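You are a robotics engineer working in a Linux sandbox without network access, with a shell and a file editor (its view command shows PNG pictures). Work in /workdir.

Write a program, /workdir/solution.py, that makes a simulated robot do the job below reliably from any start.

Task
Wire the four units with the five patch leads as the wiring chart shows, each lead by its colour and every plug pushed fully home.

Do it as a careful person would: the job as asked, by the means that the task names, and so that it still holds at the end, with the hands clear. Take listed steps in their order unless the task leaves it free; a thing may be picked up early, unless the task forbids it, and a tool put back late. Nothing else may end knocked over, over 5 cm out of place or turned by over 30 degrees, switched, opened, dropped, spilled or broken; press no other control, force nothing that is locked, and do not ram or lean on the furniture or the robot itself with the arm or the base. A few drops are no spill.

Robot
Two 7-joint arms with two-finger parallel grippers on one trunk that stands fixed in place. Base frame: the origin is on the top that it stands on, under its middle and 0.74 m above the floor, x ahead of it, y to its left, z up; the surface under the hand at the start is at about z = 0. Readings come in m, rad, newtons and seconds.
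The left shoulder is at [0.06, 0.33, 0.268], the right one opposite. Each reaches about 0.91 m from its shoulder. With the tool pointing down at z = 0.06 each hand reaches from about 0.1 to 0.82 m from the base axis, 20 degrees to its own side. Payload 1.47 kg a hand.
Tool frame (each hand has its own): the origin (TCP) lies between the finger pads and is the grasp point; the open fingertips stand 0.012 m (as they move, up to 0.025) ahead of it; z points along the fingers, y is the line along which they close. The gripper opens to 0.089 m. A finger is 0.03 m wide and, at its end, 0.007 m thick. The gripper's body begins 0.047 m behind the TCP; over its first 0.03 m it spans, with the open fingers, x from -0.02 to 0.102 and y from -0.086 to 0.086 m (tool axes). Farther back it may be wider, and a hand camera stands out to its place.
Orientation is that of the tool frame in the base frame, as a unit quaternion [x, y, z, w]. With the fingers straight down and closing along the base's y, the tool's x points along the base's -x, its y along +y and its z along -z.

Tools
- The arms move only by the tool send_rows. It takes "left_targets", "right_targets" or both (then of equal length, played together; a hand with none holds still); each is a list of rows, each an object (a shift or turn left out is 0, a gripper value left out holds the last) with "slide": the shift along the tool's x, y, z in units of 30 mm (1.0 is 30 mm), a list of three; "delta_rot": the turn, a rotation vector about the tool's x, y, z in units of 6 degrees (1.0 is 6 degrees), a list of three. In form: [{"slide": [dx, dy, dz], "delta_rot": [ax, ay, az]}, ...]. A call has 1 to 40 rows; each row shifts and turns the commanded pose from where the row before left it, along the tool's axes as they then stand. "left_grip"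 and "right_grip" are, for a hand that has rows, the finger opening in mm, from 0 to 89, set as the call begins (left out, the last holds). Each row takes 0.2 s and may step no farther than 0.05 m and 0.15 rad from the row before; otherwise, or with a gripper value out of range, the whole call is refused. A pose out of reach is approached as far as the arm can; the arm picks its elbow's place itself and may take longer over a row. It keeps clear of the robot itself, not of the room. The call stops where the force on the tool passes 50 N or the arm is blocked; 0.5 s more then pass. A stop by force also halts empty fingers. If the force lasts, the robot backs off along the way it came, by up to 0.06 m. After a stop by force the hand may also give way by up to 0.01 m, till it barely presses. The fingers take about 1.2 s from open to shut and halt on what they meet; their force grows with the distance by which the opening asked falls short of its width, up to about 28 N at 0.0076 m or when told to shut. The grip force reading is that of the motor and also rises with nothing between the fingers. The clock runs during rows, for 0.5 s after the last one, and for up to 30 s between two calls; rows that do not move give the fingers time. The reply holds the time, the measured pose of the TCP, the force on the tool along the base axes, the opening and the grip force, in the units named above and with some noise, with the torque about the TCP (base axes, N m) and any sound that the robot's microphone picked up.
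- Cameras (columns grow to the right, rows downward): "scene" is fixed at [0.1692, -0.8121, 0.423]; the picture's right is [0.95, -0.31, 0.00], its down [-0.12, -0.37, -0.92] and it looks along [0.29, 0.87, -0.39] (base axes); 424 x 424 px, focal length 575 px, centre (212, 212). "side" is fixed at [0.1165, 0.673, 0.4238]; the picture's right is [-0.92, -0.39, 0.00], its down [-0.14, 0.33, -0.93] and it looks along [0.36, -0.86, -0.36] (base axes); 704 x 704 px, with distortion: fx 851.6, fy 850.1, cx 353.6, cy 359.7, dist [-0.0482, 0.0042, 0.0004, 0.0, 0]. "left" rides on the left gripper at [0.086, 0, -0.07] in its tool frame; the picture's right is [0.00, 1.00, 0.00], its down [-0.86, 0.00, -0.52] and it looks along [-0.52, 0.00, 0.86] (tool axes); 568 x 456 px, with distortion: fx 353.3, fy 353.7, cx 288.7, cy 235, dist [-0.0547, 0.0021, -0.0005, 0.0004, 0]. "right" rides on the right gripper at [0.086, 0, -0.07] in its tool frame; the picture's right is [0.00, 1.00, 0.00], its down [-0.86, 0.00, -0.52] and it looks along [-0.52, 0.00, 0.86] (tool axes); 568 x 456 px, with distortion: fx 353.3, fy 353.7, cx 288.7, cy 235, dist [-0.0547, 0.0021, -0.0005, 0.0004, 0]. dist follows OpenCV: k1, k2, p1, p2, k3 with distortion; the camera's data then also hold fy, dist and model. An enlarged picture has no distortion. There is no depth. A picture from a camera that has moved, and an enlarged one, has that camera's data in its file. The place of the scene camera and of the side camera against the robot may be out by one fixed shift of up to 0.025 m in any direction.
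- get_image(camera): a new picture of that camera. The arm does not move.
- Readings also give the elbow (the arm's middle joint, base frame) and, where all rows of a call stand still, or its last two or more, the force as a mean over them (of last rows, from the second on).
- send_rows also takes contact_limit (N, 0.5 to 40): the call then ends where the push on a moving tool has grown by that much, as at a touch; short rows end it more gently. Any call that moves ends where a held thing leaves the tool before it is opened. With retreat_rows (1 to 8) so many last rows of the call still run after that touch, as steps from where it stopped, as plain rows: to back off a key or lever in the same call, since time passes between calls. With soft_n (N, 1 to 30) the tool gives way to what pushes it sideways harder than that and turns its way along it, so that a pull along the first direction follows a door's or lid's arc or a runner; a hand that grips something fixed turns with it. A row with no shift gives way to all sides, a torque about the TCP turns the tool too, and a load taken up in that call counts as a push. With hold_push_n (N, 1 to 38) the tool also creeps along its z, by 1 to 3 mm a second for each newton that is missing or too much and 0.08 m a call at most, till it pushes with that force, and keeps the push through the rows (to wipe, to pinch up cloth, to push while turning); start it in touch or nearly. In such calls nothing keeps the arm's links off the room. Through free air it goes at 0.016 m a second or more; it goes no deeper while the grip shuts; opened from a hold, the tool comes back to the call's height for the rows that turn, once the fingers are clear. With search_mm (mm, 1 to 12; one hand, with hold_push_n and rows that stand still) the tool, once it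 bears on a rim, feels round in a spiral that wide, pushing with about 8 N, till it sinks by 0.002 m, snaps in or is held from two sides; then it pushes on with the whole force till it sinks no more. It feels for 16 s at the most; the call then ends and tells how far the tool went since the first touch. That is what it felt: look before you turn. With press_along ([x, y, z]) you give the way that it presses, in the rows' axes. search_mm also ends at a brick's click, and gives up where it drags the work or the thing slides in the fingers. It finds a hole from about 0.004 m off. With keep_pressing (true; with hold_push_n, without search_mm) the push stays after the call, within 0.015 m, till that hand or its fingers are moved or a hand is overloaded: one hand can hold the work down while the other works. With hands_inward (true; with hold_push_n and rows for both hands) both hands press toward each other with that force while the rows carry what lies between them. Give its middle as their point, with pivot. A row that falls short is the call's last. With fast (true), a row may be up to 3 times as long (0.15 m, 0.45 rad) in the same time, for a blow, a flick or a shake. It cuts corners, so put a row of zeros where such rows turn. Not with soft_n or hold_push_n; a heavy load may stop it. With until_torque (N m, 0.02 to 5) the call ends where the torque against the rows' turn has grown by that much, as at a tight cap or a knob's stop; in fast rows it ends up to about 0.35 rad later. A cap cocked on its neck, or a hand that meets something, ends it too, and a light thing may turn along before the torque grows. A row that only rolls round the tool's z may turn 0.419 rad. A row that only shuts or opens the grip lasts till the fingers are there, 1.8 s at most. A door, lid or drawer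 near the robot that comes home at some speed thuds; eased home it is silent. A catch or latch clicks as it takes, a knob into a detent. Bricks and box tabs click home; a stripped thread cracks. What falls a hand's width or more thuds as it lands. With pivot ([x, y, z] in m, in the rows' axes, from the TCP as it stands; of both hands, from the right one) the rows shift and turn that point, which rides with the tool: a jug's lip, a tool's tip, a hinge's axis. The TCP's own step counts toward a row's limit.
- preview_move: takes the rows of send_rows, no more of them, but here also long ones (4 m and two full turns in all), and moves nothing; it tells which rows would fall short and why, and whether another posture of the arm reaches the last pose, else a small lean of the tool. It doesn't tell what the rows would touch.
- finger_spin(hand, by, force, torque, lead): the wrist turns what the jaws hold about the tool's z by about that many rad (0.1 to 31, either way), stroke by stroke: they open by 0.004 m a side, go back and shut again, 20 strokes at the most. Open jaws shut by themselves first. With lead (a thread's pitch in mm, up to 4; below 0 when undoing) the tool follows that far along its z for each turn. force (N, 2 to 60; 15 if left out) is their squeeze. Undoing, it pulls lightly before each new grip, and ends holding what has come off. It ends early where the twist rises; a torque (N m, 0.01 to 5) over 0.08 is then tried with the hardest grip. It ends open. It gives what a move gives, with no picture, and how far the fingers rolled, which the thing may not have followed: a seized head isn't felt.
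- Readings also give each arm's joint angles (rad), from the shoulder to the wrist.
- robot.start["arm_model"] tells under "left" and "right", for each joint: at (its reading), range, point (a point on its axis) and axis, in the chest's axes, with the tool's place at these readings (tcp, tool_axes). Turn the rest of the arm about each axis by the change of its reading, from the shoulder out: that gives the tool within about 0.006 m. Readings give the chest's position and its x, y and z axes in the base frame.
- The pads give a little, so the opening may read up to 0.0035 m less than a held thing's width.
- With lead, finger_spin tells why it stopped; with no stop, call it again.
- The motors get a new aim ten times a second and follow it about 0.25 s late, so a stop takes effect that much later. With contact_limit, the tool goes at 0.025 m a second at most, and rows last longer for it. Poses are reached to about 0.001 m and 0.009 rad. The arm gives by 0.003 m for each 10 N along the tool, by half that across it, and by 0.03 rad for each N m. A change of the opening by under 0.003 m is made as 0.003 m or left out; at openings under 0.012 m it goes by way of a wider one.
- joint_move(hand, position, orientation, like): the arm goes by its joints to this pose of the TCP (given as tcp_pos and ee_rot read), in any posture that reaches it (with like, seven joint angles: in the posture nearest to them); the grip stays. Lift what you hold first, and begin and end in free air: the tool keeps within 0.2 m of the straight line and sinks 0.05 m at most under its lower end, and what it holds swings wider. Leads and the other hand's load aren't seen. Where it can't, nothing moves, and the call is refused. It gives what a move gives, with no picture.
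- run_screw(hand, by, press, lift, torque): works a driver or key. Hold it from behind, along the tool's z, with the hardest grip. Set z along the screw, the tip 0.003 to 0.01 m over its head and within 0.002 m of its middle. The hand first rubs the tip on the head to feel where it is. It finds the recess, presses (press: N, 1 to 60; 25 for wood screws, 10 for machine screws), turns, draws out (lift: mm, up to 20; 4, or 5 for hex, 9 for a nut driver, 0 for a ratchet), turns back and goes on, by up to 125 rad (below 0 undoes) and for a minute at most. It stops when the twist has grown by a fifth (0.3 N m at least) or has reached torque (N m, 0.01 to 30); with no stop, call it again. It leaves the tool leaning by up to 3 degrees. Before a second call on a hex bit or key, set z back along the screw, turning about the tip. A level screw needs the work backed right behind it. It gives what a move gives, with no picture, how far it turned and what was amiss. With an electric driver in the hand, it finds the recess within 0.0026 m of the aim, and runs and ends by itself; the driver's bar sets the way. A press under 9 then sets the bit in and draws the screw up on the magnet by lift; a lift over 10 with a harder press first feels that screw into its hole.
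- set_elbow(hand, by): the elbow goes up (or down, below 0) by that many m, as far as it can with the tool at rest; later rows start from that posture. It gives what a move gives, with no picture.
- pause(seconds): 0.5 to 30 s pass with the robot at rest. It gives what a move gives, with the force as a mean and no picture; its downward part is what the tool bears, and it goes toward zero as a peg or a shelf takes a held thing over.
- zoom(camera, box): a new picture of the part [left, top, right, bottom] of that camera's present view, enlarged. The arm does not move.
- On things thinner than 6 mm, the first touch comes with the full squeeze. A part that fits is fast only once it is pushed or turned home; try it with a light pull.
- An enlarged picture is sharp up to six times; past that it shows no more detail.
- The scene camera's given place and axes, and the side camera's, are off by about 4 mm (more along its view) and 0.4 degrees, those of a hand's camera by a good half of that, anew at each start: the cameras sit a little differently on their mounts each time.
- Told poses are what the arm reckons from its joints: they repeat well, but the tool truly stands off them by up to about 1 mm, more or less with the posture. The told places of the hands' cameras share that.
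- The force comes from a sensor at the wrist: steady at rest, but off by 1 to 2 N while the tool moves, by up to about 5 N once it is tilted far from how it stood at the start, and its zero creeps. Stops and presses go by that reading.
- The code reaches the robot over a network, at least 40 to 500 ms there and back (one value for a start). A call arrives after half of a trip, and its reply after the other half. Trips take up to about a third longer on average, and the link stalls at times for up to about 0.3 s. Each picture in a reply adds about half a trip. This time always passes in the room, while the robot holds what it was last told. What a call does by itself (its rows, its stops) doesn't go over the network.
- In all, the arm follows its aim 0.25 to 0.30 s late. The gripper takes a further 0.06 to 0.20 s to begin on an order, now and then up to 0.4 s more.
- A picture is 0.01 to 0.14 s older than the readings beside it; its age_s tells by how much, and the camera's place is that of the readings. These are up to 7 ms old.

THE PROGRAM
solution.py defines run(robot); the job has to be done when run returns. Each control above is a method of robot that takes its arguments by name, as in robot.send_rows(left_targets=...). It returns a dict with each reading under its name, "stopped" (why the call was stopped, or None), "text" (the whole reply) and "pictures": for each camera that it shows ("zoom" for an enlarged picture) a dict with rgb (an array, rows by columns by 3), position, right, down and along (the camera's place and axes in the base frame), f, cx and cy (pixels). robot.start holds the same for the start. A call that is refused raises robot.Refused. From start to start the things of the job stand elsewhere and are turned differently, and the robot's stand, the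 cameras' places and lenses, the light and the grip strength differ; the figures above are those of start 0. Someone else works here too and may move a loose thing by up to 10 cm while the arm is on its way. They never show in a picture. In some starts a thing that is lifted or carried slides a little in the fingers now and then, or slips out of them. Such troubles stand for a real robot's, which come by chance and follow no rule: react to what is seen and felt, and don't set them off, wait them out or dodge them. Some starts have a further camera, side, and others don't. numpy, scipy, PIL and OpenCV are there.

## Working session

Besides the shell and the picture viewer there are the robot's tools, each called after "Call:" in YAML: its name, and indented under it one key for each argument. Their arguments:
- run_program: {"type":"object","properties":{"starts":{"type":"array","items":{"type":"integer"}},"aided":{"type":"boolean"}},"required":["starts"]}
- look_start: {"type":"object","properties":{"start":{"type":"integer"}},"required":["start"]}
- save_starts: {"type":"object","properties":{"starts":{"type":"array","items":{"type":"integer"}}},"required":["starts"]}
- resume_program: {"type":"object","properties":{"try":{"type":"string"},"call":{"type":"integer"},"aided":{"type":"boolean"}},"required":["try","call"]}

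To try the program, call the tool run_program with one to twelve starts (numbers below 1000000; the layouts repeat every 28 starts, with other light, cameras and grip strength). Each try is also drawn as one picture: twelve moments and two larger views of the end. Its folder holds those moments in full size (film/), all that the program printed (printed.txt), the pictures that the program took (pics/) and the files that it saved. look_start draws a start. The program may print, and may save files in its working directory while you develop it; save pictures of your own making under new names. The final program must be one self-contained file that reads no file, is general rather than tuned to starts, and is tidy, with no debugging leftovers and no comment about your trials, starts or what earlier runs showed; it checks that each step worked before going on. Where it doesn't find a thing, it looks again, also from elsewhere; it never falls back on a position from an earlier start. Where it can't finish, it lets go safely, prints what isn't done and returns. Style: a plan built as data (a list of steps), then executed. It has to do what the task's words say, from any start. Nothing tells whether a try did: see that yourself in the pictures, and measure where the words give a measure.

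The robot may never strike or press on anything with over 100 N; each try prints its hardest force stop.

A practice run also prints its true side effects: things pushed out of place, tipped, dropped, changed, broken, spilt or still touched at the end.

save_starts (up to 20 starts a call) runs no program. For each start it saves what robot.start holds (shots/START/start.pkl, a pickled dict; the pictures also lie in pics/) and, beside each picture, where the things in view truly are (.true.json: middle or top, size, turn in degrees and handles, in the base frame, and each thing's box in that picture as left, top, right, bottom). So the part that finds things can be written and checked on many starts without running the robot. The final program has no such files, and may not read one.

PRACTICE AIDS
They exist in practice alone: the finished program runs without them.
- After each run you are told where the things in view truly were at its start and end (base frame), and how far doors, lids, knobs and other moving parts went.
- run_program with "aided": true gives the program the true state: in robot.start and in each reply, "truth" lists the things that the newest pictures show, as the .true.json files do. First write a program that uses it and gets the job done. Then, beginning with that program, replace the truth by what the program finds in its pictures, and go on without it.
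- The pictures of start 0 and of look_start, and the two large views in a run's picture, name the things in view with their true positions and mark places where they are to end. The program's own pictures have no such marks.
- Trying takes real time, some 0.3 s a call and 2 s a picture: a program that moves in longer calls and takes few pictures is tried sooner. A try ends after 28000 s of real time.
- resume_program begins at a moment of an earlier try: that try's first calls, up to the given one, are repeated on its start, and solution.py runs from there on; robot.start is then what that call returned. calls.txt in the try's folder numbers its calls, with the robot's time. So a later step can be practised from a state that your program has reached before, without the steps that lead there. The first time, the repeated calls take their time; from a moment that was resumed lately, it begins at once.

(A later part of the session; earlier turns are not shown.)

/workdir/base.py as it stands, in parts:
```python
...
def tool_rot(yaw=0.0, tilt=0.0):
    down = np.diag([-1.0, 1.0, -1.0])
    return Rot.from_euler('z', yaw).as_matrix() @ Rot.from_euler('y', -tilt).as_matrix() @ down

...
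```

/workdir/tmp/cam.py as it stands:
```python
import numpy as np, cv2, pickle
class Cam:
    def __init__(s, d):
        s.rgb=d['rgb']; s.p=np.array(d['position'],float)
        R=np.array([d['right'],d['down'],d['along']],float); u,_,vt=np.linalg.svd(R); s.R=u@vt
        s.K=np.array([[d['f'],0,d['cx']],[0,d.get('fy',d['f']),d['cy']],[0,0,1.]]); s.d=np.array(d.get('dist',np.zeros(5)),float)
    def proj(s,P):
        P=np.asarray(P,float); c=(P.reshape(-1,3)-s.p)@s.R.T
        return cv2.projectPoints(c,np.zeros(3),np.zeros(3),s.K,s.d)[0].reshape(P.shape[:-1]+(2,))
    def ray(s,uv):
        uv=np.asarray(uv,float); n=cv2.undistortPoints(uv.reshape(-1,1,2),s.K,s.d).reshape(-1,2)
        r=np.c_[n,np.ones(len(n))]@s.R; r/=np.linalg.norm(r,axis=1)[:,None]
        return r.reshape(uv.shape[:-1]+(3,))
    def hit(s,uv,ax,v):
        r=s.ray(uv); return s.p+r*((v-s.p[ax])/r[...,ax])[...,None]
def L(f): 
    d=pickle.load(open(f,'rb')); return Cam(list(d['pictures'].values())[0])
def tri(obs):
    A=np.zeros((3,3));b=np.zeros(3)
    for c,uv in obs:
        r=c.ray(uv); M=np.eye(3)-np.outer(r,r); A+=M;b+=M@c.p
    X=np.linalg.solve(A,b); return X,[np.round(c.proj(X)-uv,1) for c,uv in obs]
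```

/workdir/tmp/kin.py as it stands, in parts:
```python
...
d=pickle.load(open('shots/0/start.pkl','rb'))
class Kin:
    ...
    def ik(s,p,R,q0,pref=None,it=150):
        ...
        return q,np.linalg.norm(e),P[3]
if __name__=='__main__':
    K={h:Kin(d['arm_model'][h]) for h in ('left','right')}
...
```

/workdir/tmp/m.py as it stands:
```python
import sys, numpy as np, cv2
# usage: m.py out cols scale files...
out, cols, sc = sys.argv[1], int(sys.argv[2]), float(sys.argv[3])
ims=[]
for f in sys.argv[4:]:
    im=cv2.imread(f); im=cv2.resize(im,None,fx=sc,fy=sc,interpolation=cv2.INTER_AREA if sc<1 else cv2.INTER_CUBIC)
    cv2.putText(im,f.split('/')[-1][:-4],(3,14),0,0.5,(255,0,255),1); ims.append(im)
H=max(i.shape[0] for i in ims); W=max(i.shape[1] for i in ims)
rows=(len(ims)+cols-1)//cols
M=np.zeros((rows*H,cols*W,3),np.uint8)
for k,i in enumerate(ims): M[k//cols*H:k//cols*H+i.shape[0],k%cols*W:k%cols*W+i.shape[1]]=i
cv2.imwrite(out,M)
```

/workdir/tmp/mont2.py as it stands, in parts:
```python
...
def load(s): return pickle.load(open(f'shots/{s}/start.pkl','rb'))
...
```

```bash
cd /workdir; grep -E "^PV|yaw|^go" runs/005_start0/printed.txt | sed -e "s/PV {'stopped': None, 'text': //" -e "s/', '.*//" -e "s/None F.*//" | head -52 | cut -c1-250
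```

```text
go left [0.3  0.42 0.3 ] err [ 1.1 -0.5  0.1] [ 0.   -0.11  0.11] 
'every row is in reach
go right [ 0.4  -0.36  0.07] err [-1.  -0.7 -0.1] [0.23 0.11 0.11] 
   yaw 0 [1.239, -0.55, -1.408, 2.644, -0.815, 0.782, -2.637] [0.062, -0.4849, 0.5218] [[6.109, -0.524]]
'every row is in reach
go right [ 0.4  -0.36  0.07] err [0.6 0.2 0. ] [-0.14  0.07 -0.09] 
   yaw 35 [1.328, -0.841, -1.464, 2.606, -1.068, 1.012, -3.063] [0.0588, -0.5511, 0.4679] [[6.283, 0.0]]
'right hand would fall short: row 3, 4 (row 3: joint 7 at its end (1 is at the shoulder); short by 0.0 m and 0.105 rad; another posture of the arm reaches the last pose)
go right [ 0.4  -0.36  0.07] err [ 0.2  0.3 -0.6] [ -0.14  -0.21 -14.31] 
   yaw 60 [1.475, -1.787, -1.372, 2.566, -1.529, 1.859, -3.056] [0.0839, -0.6221, 0.2149] [[6.109, 0.0]]
'every row is in reach
go right [ 0.43 -0.28  0.07] err [-0.2  0.2 -0.3] [-0.11  0.23  0.11] 
   yaw 0 [1.766, -1.646, -1.403, 2.454, -1.487, 1.738, -2.063] [0.1681, -0.607, 0.255] [[5.061, -0.873]]
'every row is in reach
go right [ 0.4  -0.09  0.07] err [ 0.5 -1.2  0.4] [ 0.11 -0.34  0.11] 
   yaw 0 [2.344, -1.587, -1.428, 2.316, -1.491, 1.682, -1.621] [0.302, -0.503, 0.2712] [[4.712, -1.396]]
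'every row is in reach
go right [ 0.4  -0.09  0.07] err [-0.5 -0.4  0.4] [ 0.14  0.29 -0.01] 
   yaw 40 [2.353, -1.609, -1.421, 2.309, -1.492, 1.705, -2.316] [0.3028, -0.5011, 0.2649] [[5.411, -0.698]]
'every row is in reach
go right [ 0.4  -0.09  0.07] err [ 0.1  0.6 -0.1] [-0.09 -0.07  0.18] 
   yaw 80 [2.361, -1.621, -1.417, 2.307, -1.506, 1.719, -3.014] [0.3049, -0.4989, 0.2609] [[6.109, 0.0]]
'every row is in reach
go right [ 0.4  -0.09  0.07] err [-0.8  1.6 -0.8] [-0.1   0.06 -0.26] 
   yaw -60 [2.354, -1.555, -1.442, 2.307, -1.47, 1.656, -0.564] [0.304, -0.5009, 0.2801] [[3.665, -2.443]]
'right hand would fall short: row 7, 8, 9 (row 7: joint 1 at its end (1 is at the shoulder); short by 0.016 m and 0.052 rad; another posture of the arm reaches the last pose)
go right [0.43 0.2  0.07] err [ -7.7 -80.9   0.1] [  0.12  -0.12 -16.8 ] 
   yaw 0 [3.061, -1.417, -1.578, 1.672, -1.421, 1.548, -1.26] [0.3532, -0.3009, 0.3129] [[4.189, -1.745]]
'right hand would fall short: row 1, 2, 3, 4, 5 (row 1: joint 1 at its end (1 is at the shoulder); short by 0.036 m and 0.052 rad; no clear posture reaches the last pose from here; it does with the tool turned by [0.192, -0.192, 0.0] rad about the ba
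go right [0.43 0.3  0.09] err [  -8.  -180.7  -19.9] [  0.12   0.   -16.91] 
   yaw 0 [3.06, -1.417, -1.576, 1.672, -1.421, 1.548, -1.258] [0.3531, -0.3008, 0.312] [[4.189, -1.745]]
'every row is in reach
go right [ 0.4  -0.09  0.07] err [-0.2 -0.7 -0.2] [ 0.23 -0.34  0.11] 
   yaw 0 [2.328, -1.449, -1.473, 2.32, -1.421, 1.555, -1.632] [0.2971, -0.5051, 0.3089] [[5.411, -1.396]]
'every row is in reach
go right [ 0.4  -0.09  0.07] err [0.9 0.5 0.1] [-0.12  0.32 -0.01] 
   yaw 40 [2.346, -1.485, -1.463, 2.302, -1.429, 1.595, -2.327] [0.3009, -0.5021, 0.299] [[6.109, -0.698]]
'every row is in reach
go right [ 0.4  -0.09  0.07] err [-0.3  0.6  0.2] [-0.57  0.07  0.  ] 
   yaw 60 [2.382, -1.703, -1.386, 2.304, -1.546, 1.806, -2.655] [0.3071, -0.493, 0.2391] [[5.76, -0.349]]
'every row is in reach
go right [ 0.3  -0.42  0.3 ] err [-0.3 -2.1 -1.6] [ 0.11 -0.46  0.23] 
   yaw 0 [1.496, -1.667, -0.613, 2.337, -0.86, 2.276, -2.232] [0.068, -0.6271, 0.283] [[6.283, -1.222]]
'every row is in reach
go left [0.45 0.28 0.08] err [-1.9  1.1 -0.8] [0.   0.34 0.11] 
   yaw 0 [1.733, -0.211, -1.628, 2.505, -0.349, 0.661, -2.756] [0.122, 0.3851, 0.5539] [[0.698, -5.934]]
'every row is in reach
go left [0.45 0.28 0.08] err [ 0.1 -0.8  0.8] [-0.17 -0.55 -0.28] 
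   yaw -35 [1.714, -0.675, -1.581, 2.45, -0.909, 0.911, -2.969] [0.1378, 0.5041, 0.4958] [[0.175, -6.283]]
'left hand would fall short: row 10, 11, 12 (row 10: joint 1 at its end (1 is at the shoulder); short by 0.004 m and 0.0 rad; another posture of the arm reaches the last pose)
go left [ 0.43 -0.2   0.07] err [ 4.7 84.1  0.6] [ 0.    0.34 -5.96] 
   yaw 0 [3.06, -1.417, -1.58, 1.639, -1.41, 1.552, -1.693] [0.3529, 0.3011, 0.3121] [[1.222, -4.712]]
```

```bash
cd /workdir; cat > tmp/kin2.py <<'E'
import sys; sys.path.insert(0,'tmp')
from kin import *
K={h:Kin(d['arm_model'][h]) for h in ('left','right')}
for h,s in (('right',-1),('left',1)):
    k=K[h]
    for j2 in (0.2,0.5,0.7,0.9,1.1):
        q0=np.array([-1.5,j2,1.9,2.5,-0.7,1.2,-2.3])
        q,e,el=k.ik(np.array([0.32,0.3*s,0.22]),tool_rot(0),q0,q0)
        print(h,np.round(q,2),round(e,4),np.round(el,2))
k=K['right']
# min-norm path following from park
def follow(q,p0,y0,p1,y1):
    n=20
    for i in range(1,n+1):
        q,e,el=k.ik(np.array(p0)+(np.array(p1)-p0)*i/n,tool_rot(np.radians(y0+(y1-y0)*i/n)),q,it=5)
    return q,e,el
for j2 in (0.7,0.9,1.1):
  q0=np.array([-1.5,j2,1.9,2.5,-0.7,1.2,-2.3]); park=[0.32,-0.3,0.22]
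  q,e,el=k.ik(np.array(park),tool_rot(0),q0,q0)
  for p in ([0.4,-0.38,0.03],[0.44,-0.28,0.057],[0.44,-0.087,0.057],[0.44,0.1,0.057],[0.44,0.2,0.057],[0.26,-0.15,0.03]):
    q1,e,el=follow(q,park,0,p,0); print(j2,p,np.round(q1,2),round(e,4),np.round(el,2),'max yaw',round(np.degrees(q1[6]+3.054)))
E
python3 tmp/kin2.py
```

```text
right [-2.03  1.09  2.39  2.64 -0.65  1.47 -2.37] 0.0 [-0.01 -0.56  0.44]
right [-1.98  1.12  2.37  2.63 -0.68  1.51 -2.33] 0.0 [-0.01 -0.57  0.43]
right [-1.95  1.15  2.35  2.63 -0.71  1.53 -2.3 ] 0.0 [ 0.   -0.58  0.42]
right [-1.91  1.19  2.34  2.63 -0.73  1.56 -2.28] 0.0 [ 0.01 -0.59  0.41]
right [-1.87  1.22  2.33  2.62 -0.75  1.59 -2.25] 0.0 [ 0.02 -0.59  0.4 ]
left [-2.03  1.09  2.39  2.64 -0.65  1.47 -2.37] 0.0 [-0.02  0.56  0.44]
left [-1.98  1.12  2.37  2.63 -0.68  1.51 -2.33] 0.0 [-0.01  0.57  0.43]
left [-1.95  1.15  2.35  2.63 -0.71  1.53 -2.3 ] 0.0 [0.   0.58 0.42]
left [-1.91  1.19  2.34  2.62 -0.73  1.56 -2.28] 0.0 [0.01 0.59 0.41]
left [-1.87  1.22  2.33  2.62 -0.75  1.59 -2.25] 0.0 [0.02 0.59 0.4 ]
0.7 [0.4, -0.38, 0.03] [-1.77  1.03  1.52  2.59 -1.3   1.09 -2.4 ] 0.0 [ 0.06 -0.59  0.42] max yaw 37
0.7 [0.44, -0.28, 0.057] [-1.4   0.84  1.51  2.47 -1.09  0.99 -2.24] 0.0 [ 0.15 -0.54  0.46] max yaw 47
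0.7 [0.44, -0.087, 0.057] [-0.61  0.62  1.21  2.26 -0.82  0.83 -1.99] 0.0 [ 0.24 -0.4   0.5 ] max yaw 61
0.7 [0.44, 0.1, 0.057] [ 0.12  0.79  0.89  1.75 -0.73  0.97 -1.84] 0.0 [ 0.29 -0.26  0.45] max yaw 69
0.7 [0.44, 0.2, 0.057] [ 0.44  0.99  0.79  1.31 -0.71  1.13 -1.84] 0.0 [ 0.28 -0.18  0.4 ] max yaw 70
0.7 [0.26, -0.15, 0.03] [-1.35  0.47  1.86  2.9  -0.9   0.58 -1.79] 0.0 [ 0.14 -0.43  0.54] max yaw 73
0.9 [0.4, -0.38, 0.03] [-1.77  1.1   1.53  2.58 -1.34  1.16 -2.38] 0.0 [ 0.06 -0.6   0.4 ] max yaw 38
0.9 [0.44, -0.28, 0.057] [-1.4   0.92  1.53  2.46 -1.15  1.06 -2.21] 0.0 [ 0.15 -0.55  0.44] max yaw 49
0.9 [0.44, -0.087, 0.057] [-0.65  0.69  1.26  2.25 -0.9   0.88 -1.94] 0.0 [ 0.25 -0.41  0.48] max yaw 64
0.9 [0.44, 0.1, 0.057] [ 0.08  0.83  0.94  1.74 -0.79  1.   -1.81] 0.0 [ 0.29 -0.27  0.44] max yaw 71
0.9 [0.44, 0.2, 0.057] [ 0.42  1.01  0.83  1.31 -0.76  1.14 -1.82] 0.0 [ 0.29 -0.19  0.39] max yaw 71
0.9 [0.26, -0.15, 0.03] [-1.3   0.54  1.79  2.88 -1.    0.65 -1.72] 0.0 [ 0.15 -0.45  0.52] max yaw 76
1.1 [0.4, -0.38, 0.03] [-1.77  1.18  1.54  2.58 -1.38  1.22 -2.37] 0.0 [ 0.06 -0.61  0.38] max yaw 39
1.1 [0.44, -0.28, 0.057] [-1.4   1.    1.55  2.45 -1.2   1.13 -2.18] 0.0 [ 0.15 -0.56  0.43] max yaw 50
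1.1 [0.44, -0.087, 0.057] [-0.68  0.77  1.31  2.24 -0.98  0.95 -1.9 ] 0.0 [ 0.26 -0.43  0.47] max yaw 66
1.1 [0.44, 0.1, 0.057] [ 0.04  0.87  1.    1.74 -0.85  1.03 -1.78] 0.0 [ 0.3  -0.28  0.44] max yaw 73
1.1 [0.44, 0.2, 0.057] [ 0.4   1.04  0.89  1.31 -0.81  1.17 -1.8 ] 0.0 [ 0.29 -0.19  0.39] max yaw 72
1.1 [0.26, -0.15, 0.03] [-1.25  0.64  1.74  2.87 -1.09  0.73 -1.66] 0.0 [ 0.16 -0.47  0.51] max yaw 80
```

```bash
cd /workdir; cat > base.py <<'E'
import numpy as np, pickle, time
from scipy.spatial.transform import Rotation as Rot

def tool_rot(yaw=0.0, tilt=0.0):
    down = np.diag([-1.0, 1.0, -1.0])
    return Rot.from_euler('z', yaw).as_matrix() @ Rot.from_euler('y', -tilt).as_matrix() @ down
def TR(yaw=0,tilt=0): return tool_rot(np.radians(yaw),np.radians(tilt))
LIKE=[-1.9,1.15,2.35,2.63,-0.7,1.5,-2.3]
class Bot:
    def __init__(s, robot):
        s.r = robot; s.last = robot.start; s.n = 0
        s.cmd={h:s.pose(h) for h in ('left','right')}
        s.log=[]
    def pose(s, h):
        return np.array(s.last[h+'_tcp_pos']), Rot.from_quat(s.last[h+'_ee_rot']).as_matrix()
    def count(s,h,p1,R1,step,turn=0.12):
        p0, R0 = s.cmd[h]
        rv = Rot.from_matrix(R0.T @ R1).as_rotvec()
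        return int(max(1, np.ceil(np.linalg.norm(p1-p0)/step), np.ceil(np.linalg.norm(rv)/turn)))
    def rows(s, h, p1, R1, n):
        p0, R0 = s.cmd[h]
        rv = Rot.from_matrix(R0.T @ R1).as_rotvec()
        out = []
        for i in range(n):
            R = R0 @ Rot.from_rotvec(rv*i/n).as_matrix()
            out.append({'slide': (R.T @ (p1-p0)/n/0.03).tolist(), 'delta_rot': (rv/n/np.radians(6)).tolist()})
        return out
    def go(s, goals, grip=None, step=0.04, quiet=False, **kw):
        goals={h:(np.array(p,float),R) for h,(p,R) in goals.items()}
        n=max(s.count(h,p,R,step) for h,(p,R) in goals.items())
        a = {h+'_targets': s.rows(h, p, R, n) for h,(p,R) in goals.items()}
        if grip is not None: a.update({h+'_grip':grip for h in goals})
        t=time.time()
        s.last = s.r.send_rows(**a, **kw)
        for h,(p,R) in goals.items():
            q, Q = s.pose(h)
            s.cmd[h]=(p,R) if not s.last['stopped'] else (q,Q)
            if not quiet or s.last['stopped']: print('go', h, np.round(p,4), 'err', np.round((q-p)*1000,1), np.round(np.degrees(Rot.from_matrix(Q@R.T).as_rotvec()),2), s.last['stopped'], 'w', s.last[h+'_width'], 't', s.last['time_s'], np.round(s.last[h+'_joint angles'],2))
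        return s.last
    def posture(s,h,p,R):
        s.last=s.r.joint_move(hand=h,position=list(p),orientation=Rot.from_matrix(R).as_quat().tolist(),like=LIKE)
        print('jm',h,s.last['stopped'],s.last[h+'_tcp_pos'],s.last[h+'_joint angles'],s.last['time_s'])
        s.cmd[h]=(np.array(p,float),R)
    def pic(s, cam, name, box=None):
        rep = s.r.get_image(camera=cam) if box is None else s.r.zoom(camera=cam, box=list(box))
        d=list(rep['pictures'].values())[0]
        s.log.append(dict(name=name,cam=cam,pic=d,truth=rep.get('truth'),state={k:v for k,v in s.last.items() if k not in('pictures','truth','text')}))
        return rep
    def dump(s): pickle.dump(s.log,open('log.pkl','wb'))
E
cat base.py > solution.py; cat >> solution.py <<'E'

def run(robot):
    b = Bot(robot)
    b.go({'left':([0.30,0.30,0.25],TR()),'right':([0.30,-0.30,0.25],TR())}, grip=60)
    for h,s in (('left',1),('right',-1)):
        try: b.posture(h,[0.30,0.30*s,0.25],TR())
        except robot.Refused as e: print('refused',e)
    b.go({'left':([0.25,0.22,0.20],TR(0,-20)),'right':([0.25,-0.22,0.20],TR(0,-20))})
    for h in ('left','right'): b.pic(h,'fing',[164,250,404,400])
    b.go({'left':([0.44,0.20,0.20],TR(0,-15)),'right':([0.44,-0.28,0.20],TR(0,-15))}, grip=89)
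    for h in ('left','right'): b.pic(h,'top')
    b.go({'left':([0.36,0.10,0.13],TR(0,22)),'right':([0.36,-0.25,0.13],TR(0,22))})
    for h in ('left','right'): b.pic(h,'front')
    b.go({'left':([0.30,0.30,0.25],TR()),'right':([0.36,-0.12,0.13],TR(0,22))})
    b.pic('right','front')
    b.go({'right':([0.36,0.0,0.13],TR(0,22))})
    b.pic('right','front')
    b.go({'right':([0.44,-0.05,0.20],TR(0,-15))})
    b.pic('right','top')
    b.go({'right':([0.40,-0.05,0.26],TR(0,35))})
    b.pic('right','chart')
    b.dump()
E
```

```text
(no output)
```

Call:
run_program:
  starts: [0]
  aided: true

```text
start 0: the program ran to its end; ended at 29 s after 20 calls; force stops 0; side effects: none; picture: runs/006_start0/film.png
truly, at the start (base frame, m): orange patch lead middle [0.298, 0.093, 0.003]; orange patch plug middle [0.419, 0.118, 0.007], turned -104.0 degrees; orange patch plug middle [0.403, 0.054, 0.007], turned -104.0 degrees; green patch lead middle [0.254, -0.092, 0.003]; green patch plug middle [0.368, -0.124, 0.007], turned -122.0 degrees; green patch plug middle [0.333, -0.18, 0.007], turned -122.0 degrees; yellow patch lead middle [0.238, 0.158, 0.003]; yellow patch plug middle [0.349, 0.201, 0.007], turned -85.0 degrees; yellow patch plug middle [0.355, 0.135, 0.007], turned -85.0 degrees; blue patch lead middle [0.27, -0.319, 0.003]; blue patch plug middle [0.374, -0.262, 0.007], turned -77.0 degrees; blue patch plug middle [0.389, -0.326, 0.007], turned -77.0 degrees; red patch lead middle [0.318, -0.121, 0.009]; red patch plug middle [0.409, -0.046, 0.007], turned -67.0 degrees; red patch plug middle [0.434, -0.107, 0.007], turned -67.0 degrees; wiring chart middle [0.647, -0.05, 0.148], turned -90.0 degrees
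truly, at the end (base frame, m): orange patch lead middle [0.298, 0.093, 0.003]; orange patch plug middle [0.419, 0.118, 0.007], turned -104.0 degrees; orange patch plug middle [0.403, 0.054, 0.007], turned -104.0 degrees; green patch lead middle [0.254, -0.092, 0.003]; green patch plug middle [0.368, -0.124, 0.007], turned -122.0 degrees; green patch plug middle [0.333, -0.18, 0.007], turned -122.0 degrees; yellow patch lead middle [0.238, 0.158, 0.003]; yellow patch plug middle [0.349, 0.201, 0.007], turned -85.0 degrees; yellow patch plug middle [0.355, 0.135, 0.007], turned -85.0 degrees; blue patch lead middle [0.27, -0.319, 0.003]; blue patch plug middle [0.374, -0.262, 0.007], turned -77.0 degrees; blue patch plug middle [0.389, -0.326, 0.007], turned -77.0 degrees; red patch lead middle [0.318, -0.121, 0.009]; red patch plug middle [0.409, -0.046, 0.007], turned -67.0 degrees; red patch plug middle [0.434, -0.107, 0.007], turned -67.0 degrees; brass thumb nut middle [0.297, 0.379, 0.009], turned -90.0 degrees
go left [0.3  0.3  0.25] err [-0.2 -0.2 -0.1] [-0.11 -0.11  0.11] None w 0.0601 t 1.8 [ 0.8  -0.99 -0.48  2.64 -0.4   1.44 -2.57]
go right [ 0.3  -0.3   0.25] err [-0.6 -0.6  0. ] [ 0.   -0.11  0.  ] None w 0.0601 t 1.8 [ 1.04 -1.11 -0.62  2.62 -0.55  1.55 -2.4 ]
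jm left None [0.3001, 0.2999, 0.2496] [-1.957, 1.203, 2.459, 2.601, -0.628, 1.634, -2.293] 6.9
jm right None [0.2999, -0.2999, 0.2499] [-1.963, 1.197, 2.464, 2.601, -0.627, 1.63, -2.29] 11.5
go left [0.25 0.22 0.2 ] err [-0.6  0.3 -0.1] [ 0.38 -0.08  0.17] None w 0.0601 t 12.8 [-1.73  0.93  2.29  2.6  -0.38  1.53 -2.17]
go right [ 0.25 -0.22  0.2 ] err [-0.2 -0.1  0.2] [-0.32 -0.19  0.17] None w 0.0601 t 12.8 [-1.73  0.93  2.29  2.6  -0.38  1.52 -2.18]
go left [0.44 0.2  0.2 ] err [ 0.   0.1 -0.1] [ 0.11  0.29 -0.01] None w 0.0889 t 15.1 [-1.17  0.55  1.65  2.06 -0.42  1.4  -2.45]
go right [ 0.44 -0.28  0.2 ] err [ 0.4  0.1 -0.2] [-0.23  0.29  0.03] None w 0.0889 t 15.1 [-1.39  0.67  1.74  2.11 -0.54  1.48 -2.52]
go left [0.36 0.1  0.13] err [ 0.1 -0.2 -0.4] [ 0.   -0.15  0.  ] None w 0.0889 t 17.7 [-1.58  0.42  2.3   2.7  -1.01  0.68 -1.63]
go right [ 0.36 -0.25  0.13] err [-0.2 -0.2 -0.4] [ 0.18 -0.15  0.27] None w 0.0889 t 17.7 [-2.07  0.94  2.23  2.96 -1.22  0.86 -2.  ]
go left [0.3  0.3  0.25] err [-0.2 -0.6 -0.6] [-0.23 -0.11 -0.23] None w 0.0889 t 20.4 [-1.95  1.21  2.46  2.6  -0.63  1.63 -2.29]
go right [ 0.36 -0.12  0.13] err [-0.4  1.5  0.1] [-0.13  0.1   0.09] None w 0.0889 t 20.4 [-1.63  0.49  2.3   2.74 -1.04  0.7  -1.66]
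go right [0.36 0.   0.13] err [ 0.3 -0.6  0. ] [0.  0.1 0. ] None w 0.0889 t 22.7 [-1.35  0.07  2.27  2.47 -0.68  0.58 -1.68]
go right [ 0.44 -0.05  0.2 ] err [-0.9  1.2 -0.3] [ 0.26 -0.05  0.2 ] None w 0.0889 t 25.1 [-1.67 -0.36  2.11  1.83  0.43  1.39 -2.84]
go right [ 0.4  -0.05  0.26] err [ 0.2 -0.5 -0.4] [-0.03  0.09  0.11] None w 0.0889 t 28.5 [-1.6   0.46  2.53  2.45 -0.99  0.93 -1.64]
```

```bash
cd /workdir; P=runs/006_start0/pics; python3 tmp/m.py tmp/a.png 4 0.85 $(ls $P/*.png | grep -v /000)
```

```text
(no output)
```

View /workdir/tmp/a.png

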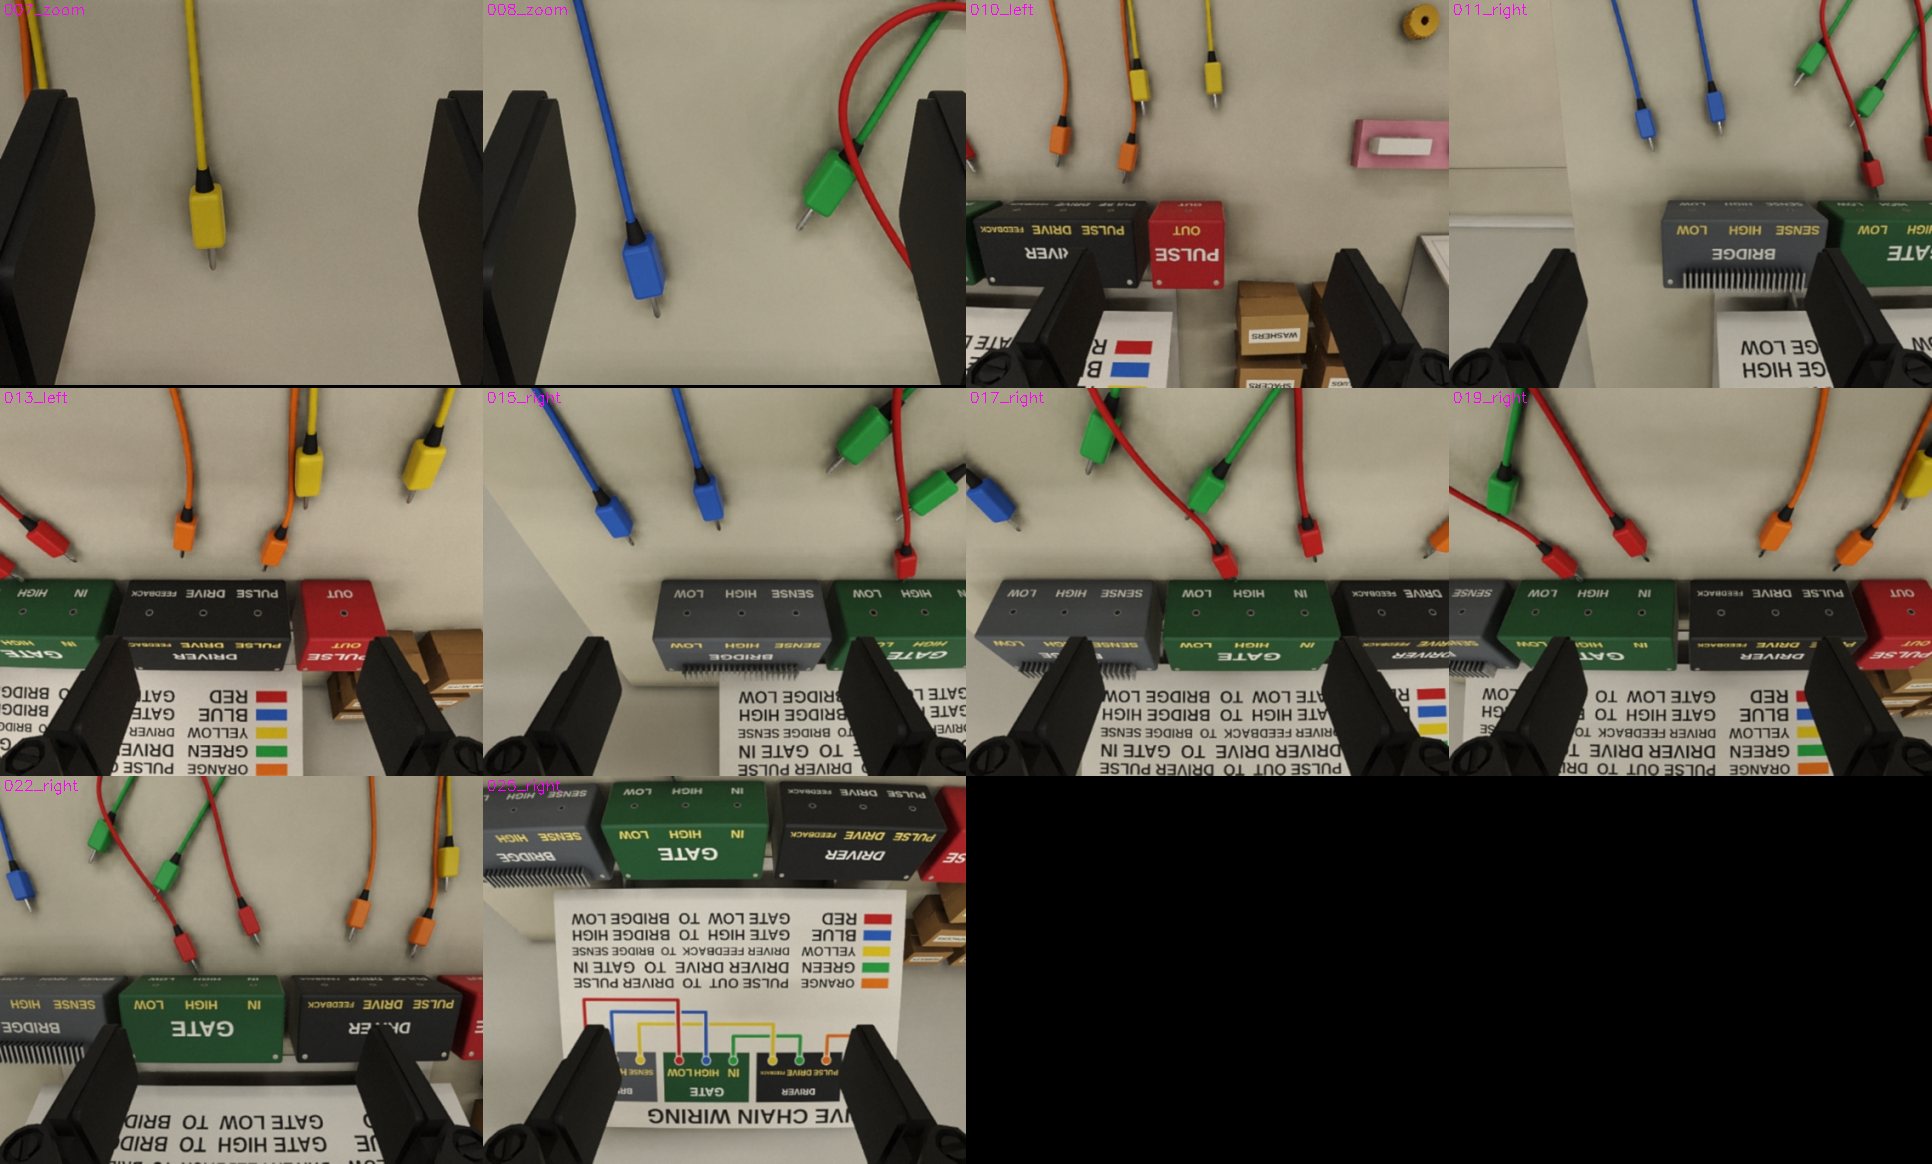

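```bash
cd /workdir; cat > tmp/col.py <<'E'
import sys; sys.path.insert(0,'tmp')
from cam import *
import json
res={}
for s in range(28):
    d=pickle.load(open(f'shots/{s}/start.pkl','rb'))
    for h in ('left','right'):
        c=Cam(d['pictures'][h]); T=json.load(open(f'shots/{s}/pics/000_{h}.true.json'))['things']
        im=c.rgb.astype(float)
        px=im[:200].reshape(-1,3); sat=(px.max(1)-px.min(1))/np.maximum(px.max(1),1)
        tab=np.median(px[(sat<0.35)&(px.max(1)>90)],0)
        res.setdefault('table',[]).append(tab)
        for t in T:
            if 'plug' not in t['name'] or 'box' not in t: continue
            a=np.radians(t['yaw']+90); P=np.array(t['centre'])-0.0025*np.array([np.cos(a),np.sin(a),0]); P[2]=0.01
            u,v=np.round(c.proj(P)).astype(int)
            if not(8<u<560 and 8<v<280): continue
            p=im[v-6:v+7,u-6:u+7].reshape(-1,3); ch=p.max(1)-p.min(1)
            p=np.median(p[ch>=np.percentile(ch,70)],0)
            res.setdefault(t['name'].split()[0],[]).append(np.r_[p,p/tab*150])
t=np.array(res.pop('table')); print('table',t.min(0),t.max(0),(t[:,0]/t[:,2]).min(),(t[:,0]/t[:,2]).max())
def hsv(a): return cv2.cvtColor((a/255).astype(np.float32)[None],cv2.COLOR_RGB2HSV)[0]
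for k,v in res.items():
    v=np.array(v)
    for nm,a in (('raw',v[:,:3]),('wb',v[:,3:])):
        H=hsv(a); H[:,0]=(H[:,0]+60)%360-60
        print(k,len(v),nm,np.median(a,0).round(),'H',np.percentile(H[:,0],[0,5,50,95,100]).round(),'S',np.percentile(H[:,1],[0,5,50,95]).round(2),'V',np.percentile(H[:,2],[0,5,50,95]).round(2))
E
python3 tmp/col.py
python3 - <<'E'
import cv2,numpy as np
ims=[]
for s in range(0,28,2):
    for h in ('left',):
        im=cv2.imread(f'/workdir/shots/{s}/pics/000_{h}.png')[:300]
        ims.append(cv2.resize(im,None,fx=0.8,fy=0.8,interpolation=cv2.INTER_AREA))
ims+= [ims[0]*0]*2
cv2.imwrite('/workdir/tmp/a.png',np.vstack([np.hstack(ims[i:i+4]) for i in range(0,16,4)]))
E
```

```text
table [122. 118.  97.] [193. 180. 162.] 1.0465116279069768 1.4077669902912622
orange 81 raw [188.  95.  33.] H [21. 22. 24. 26. 27.] S [0.74 0.77 0.82 0.86] V [0.57 0.62 0.74 0.81]
orange 81 wb [175.  93.  38.] H [22. 23. 24. 27. 27.] S [0.69 0.73 0.78 0.83] V [0.63 0.64 0.68 0.75]
green 68 raw [ 47. 130.  60.] H [124. 126. 130. 135. 137.] S [0.54 0.57 0.64 0.69] V [0.38 0.4  0.51 0.59]
green 68 wb [ 46. 133.  71.] H [136. 136. 138. 140. 141.] S [0.56 0.59 0.66 0.71] V [0.45 0.47 0.52 0.56]
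yellow 54 raw [194. 170.  40.] H [46. 47. 50. 53. 54.] S [0.69 0.7  0.79 0.83] V [0.59 0.61 0.76 0.87]
yellow 54 wb [181. 166.  46.] H [52. 52. 54. 55. 55.] S [0.64 0.65 0.74 0.79] V [0.65 0.67 0.71 0.74]
red 99 raw [146.  37.  36.] H [-2. -1.  1.  3.  4.] S [0.66 0.67 0.76 0.81] V [0.44 0.48 0.57 0.71]
red 99 wb [145.  39.  42.] H [-4. -4. -2. -1. -0.] S [0.61 0.65 0.73 0.78] V [0.48 0.5  0.57 0.63]
blue 51 raw [ 52.  84. 155.] H [218. 218. 221. 222. 223.] S [0.54 0.57 0.66 0.72] V [0.48 0.49 0.61 0.76]
blue 51 wb [ 54.  90. 184.] H [221. 222. 223. 225. 225.] S [0.63 0.64 0.71 0.77] V [0.64 0.66 0.72 0.79]
```

View /workdir/tmp/a.png

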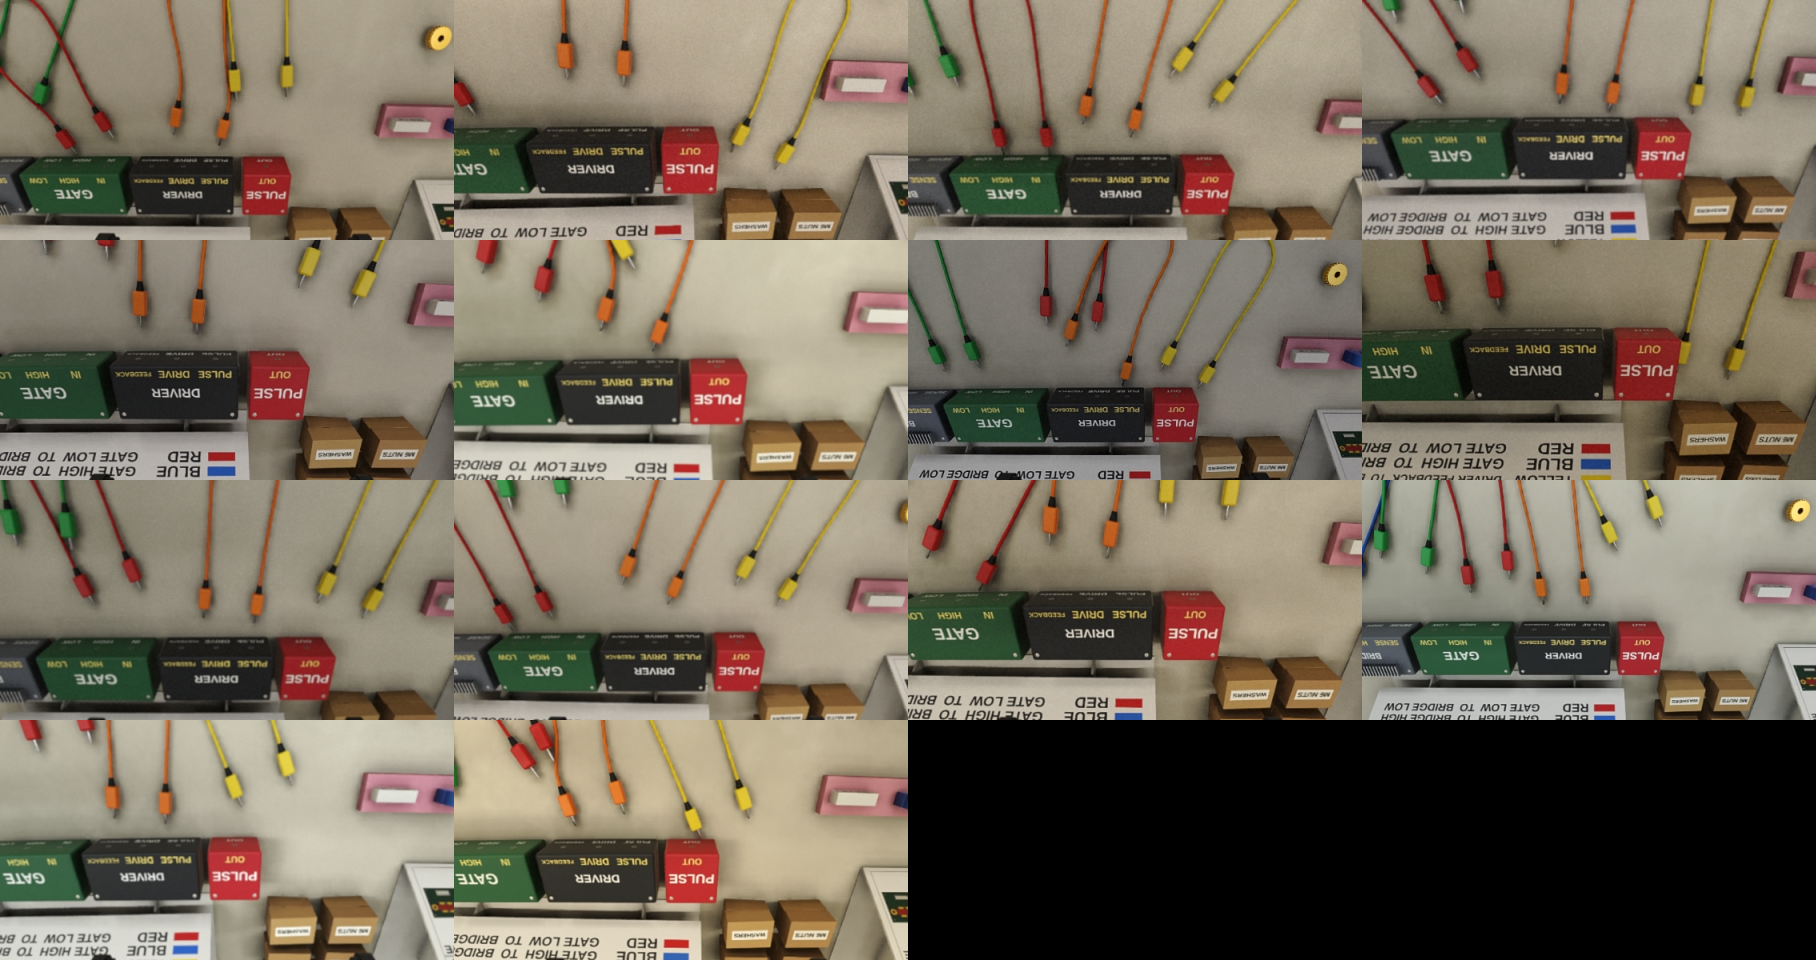

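```bash
cd /workdir; cat > tmp/fing.py <<'E'
import sys; sys.path.insert(0,'tmp'); sys.path.insert(0,'.')
from cam import *
from base import *
from scipy.ndimage import map_coordinates
from scipy.optimize import least_squares
log=pickle.load(open('runs/006_start0/log.pkl','rb'))
im=np.max([e['pic']['rgb'] for e in log if e['cam']=='right' and e['name']!='fing'],0)
c=Cam(dict(rgb=im,position=[0.086,0,-0.07],right=[0,1,0],down=[-0.8563,0,-0.5165],along=[-0.5165,0,0.8563],f=353.3,fy=353.7,cx=288.7,cy=235,dist=log[2]['pic']['dist']))
for e in log[2:6]:
    st=e['state'];h=e['cam'];R=Rot.from_quat(st[h+'_ee_rot']).as_matrix();k=Cam(e['pic'])
    print(R.T@(k.p-st[h+'_tcp_pos']),(k.R@R).round(4).tolist(),st[h+'_width'])
big=cv2.resize((255*(im/255.)**0.6).astype(np.uint8)[270:],None,fx=3.4,fy=3.4,interpolation=cv2.INTER_CUBIC)
for s in (-1,1):
    y=s*0.0445
    P=np.array([[0.015,y,-0.02],[0.015,y,0.012],[-0.015,y,0.012],[-0.015,y,-0.02]])
    uv=(c.proj(P)+0.5-[0,270])*3.4-0.5
    cv2.polylines(big,[uv.round().astype(np.int32)],False,(255,0,0),1)
cv2.imwrite('tmp/a.png',big[...,::-1])
E
python3 tmp/fing.py
```

```text
[ 0.08500932  0.00016172 -0.07016872] [[-0.0001, 1.0, 0.001], [-0.8544, 0.0004, -0.5196], [-0.5196, -0.0009, 0.8544]] 0.0889
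[ 0.08522827  0.00038078 -0.06907457] [[0.0006, 1.0, 0.0012], [-0.8543, 0.0011, -0.5198], [-0.5198, -0.0007, 0.8543]] 0.0889
[ 0.08520265  0.0002     -0.06998492] [[-0.0007, 1.0, 0.0014], [-0.8564, 0.0001, -0.5162], [-0.5162, -0.0016, 0.8564]] 0.0889
[ 0.08498139  0.00079458 -0.0694613 ] [[-0.0005, 1.0, 0.0012], [-0.8577, 0.0002, -0.5142], [-0.5142, -0.0013, 0.8577]] 0.0889
```

View /workdir/tmp/a.png

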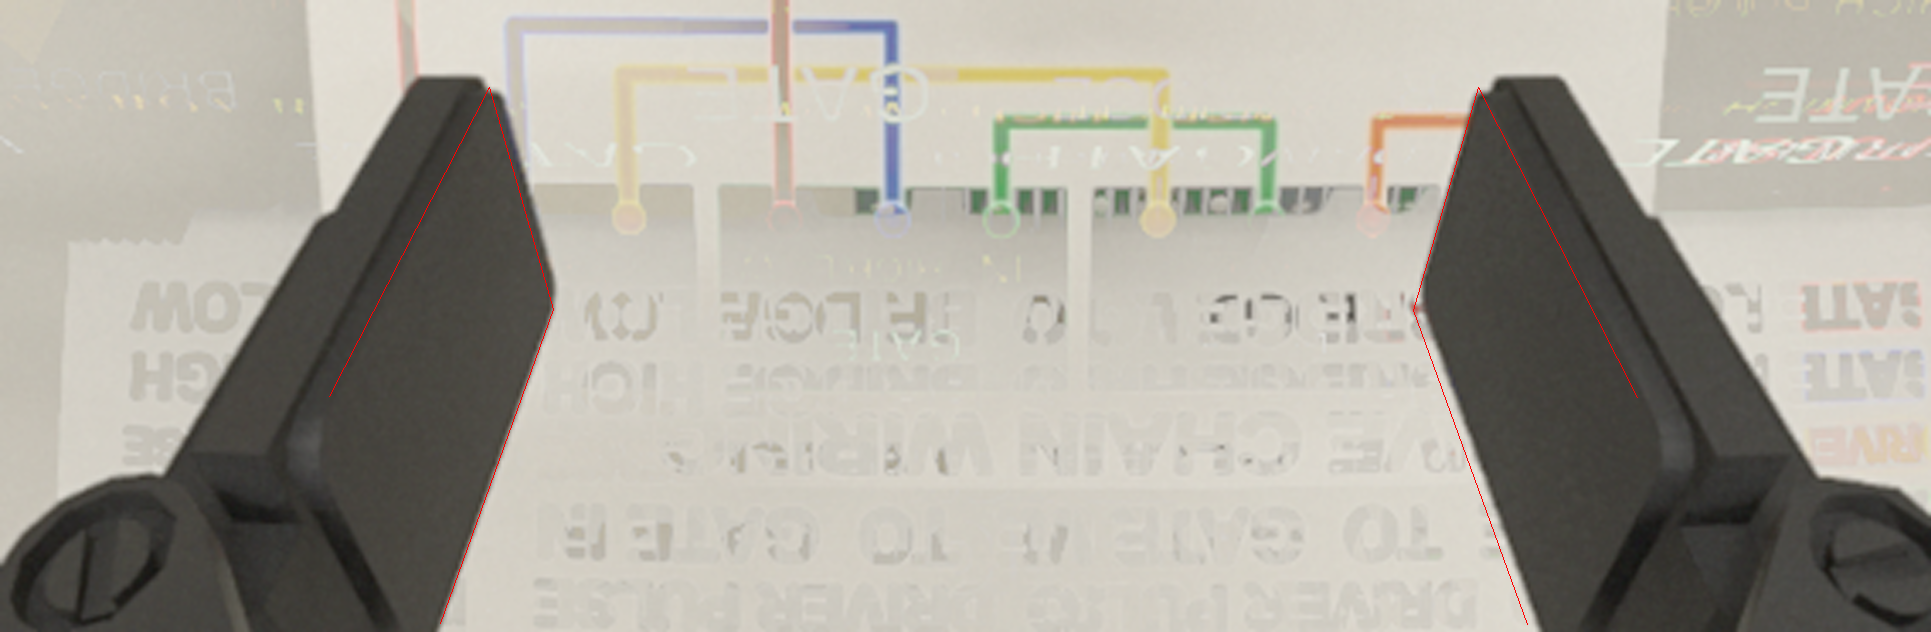

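```bash
cd /workdir; cat > tmp/fing2.py <<'E'
import sys; sys.path.insert(0,'tmp'); sys.path.insert(0,'.')
from cam import *
from base import *
from scipy.ndimage import map_coordinates, gaussian_filter1d
from scipy.optimize import least_squares
def edges(c,w,G):
    a,zp,xt,zt=G
    P=[];N=[]
    for s in (-1,1):
        y=s*w/2
        for x in np.linspace(-0.009,0.010,12): P.append([x,y,zp]);N.append([0,0,1])
        for z in np.linspace(-0.018,0.006,16): P.append([-a,y,z]);N.append([-1,0,0])
        for k in np.linspace(0.0034,0.0056,6): P.append([xt,y+s*k,zt]);N.append([0.7,0,0.7])
    return np.array(P),np.array(N,float)
def fit(c,w,G):
    P,N=edges(c,w,G); g=c.rgb.astype(float).mean(2); p0=c.p.copy(); x=np.zeros(3)
    T=np.zeros_like(P); 
    for i,n in enumerate(N): T[i]=[1,0,0] if n[2]==1 else ([0,0,1] if n[0]==-1 else [0,1,0])
    for rad in (16,6,3):
        c.p=p0+x; uv=c.proj(P); t=c.proj(P+T*1e-3)-uv; n=np.c_[-t[:,1],t[:,0]]; n/=np.linalg.norm(n,axis=1)[:,None]
        n*=np.sign(((c.proj(P+N*1e-3)-uv)*n).sum(1))[:,None]
        s=np.arange(-rad-3,rad+3.01,0.25); q=uv[:,None]+s[None,:,None]*n[:,None]
        pr=map_coordinates(g,[q[...,1],q[...,0]],order=1); d=gaussian_filter1d(np.log(pr+40),3,axis=1,order=1)
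        d=gaussian_filter1d(pr,3,axis=1,order=1)*(np.maximum.accumulate(pr,1)[:, np.maximum(np.arange(len(s))-10,0)]<60)
        k=d[:,12:-12].argmax(1)+12; ok=d[np.arange(len(k)),k]>2
        E=q[np.arange(len(k)),k]
        def f(x): c.p=p0+x; return (((c.proj(P)-E)*n).sum(1))[ok]
        r=least_squares(f,x,loss='cauchy',f_scale=0.5,x_scale=1e-3); x=r.x
    return x,np.median(abs(r.fun)),ok.sum()
if __name__=='__main__':
  for G in ([0.015,0.012,0.015,0.012],):
    X=[];TT=[]
    for s in range(28):
        d=pickle.load(open(f'shots/{s}/start.pkl','rb'))
        for h in ('left','right'):
            c=Cam(d['pictures'][h]); R=Rot.from_quat(d[h+'_ee_rot']).as_matrix()
            c.p=R.T@(c.p-d[h+'_tcp_pos']); c.R=c.R@R
            TT.append(np.r_[c.p*1000,c.R[2]*1000,c.R[0,0]*1000]); 
            x,e,n=fit(c,d[h+'_width'],G); X.append(np.r_[x*1000,e,n])
    X=np.array(X); TT=np.array(TT)
    print(X[:14].round(2)); print('mean',X.mean(0).round(2),'std',X.std(0).round(2),'max',abs(X).max(0)); print('told',TT.mean(0).round(2),TT.std(0).round(2))
E
python3 tmp/fing2.py
```

```text
[[ 0.73 -1.21 -0.92  0.24 56.  ]
 [ 0.58 -0.6  -1.54  0.27 68.  ]
 [ 1.95  0.27 -3.17  0.13 50.  ]
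 [ 0.62 -0.21 -1.86  0.25 68.  ]
 [ 0.08  0.09  3.67  0.24 64.  ]
 [ 1.56 -0.29 -1.64  0.27 68.  ]
 [-1.72  0.9   1.38  0.2  59.  ]
 [-0.16 -1.33  0.85  0.25 68.  ]
 [ 0.9  -0.6   3.11  0.23 61.  ]
 [-2.05 -2.07  0.63  0.21 68.  ]
 [ 0.59 -1.39  0.98  0.24 64.  ]
 [-2.3  -2.52  1.    0.3  68.  ]
 [ 1.62  0.69  2.64  0.25 64.  ]
 [-0.31  0.16  3.    0.26 68.  ]]
mean [-2.700e-01 -3.000e-02  7.100e-01  2.400e-01  6.416e+01] std [2.03 1.31 2.24 0.06 4.49] max [ 6.50902394  3.22490513  4.95406761  0.48874855 68.        ]
told [ 8.5370e+01  4.0000e-02 -6.9620e+01 -5.1686e+02  2.4000e-01  8.5607e+02
  1.8000e-01] [0.68 0.61 0.48 0.87 1.02 0.52 0.98]
```

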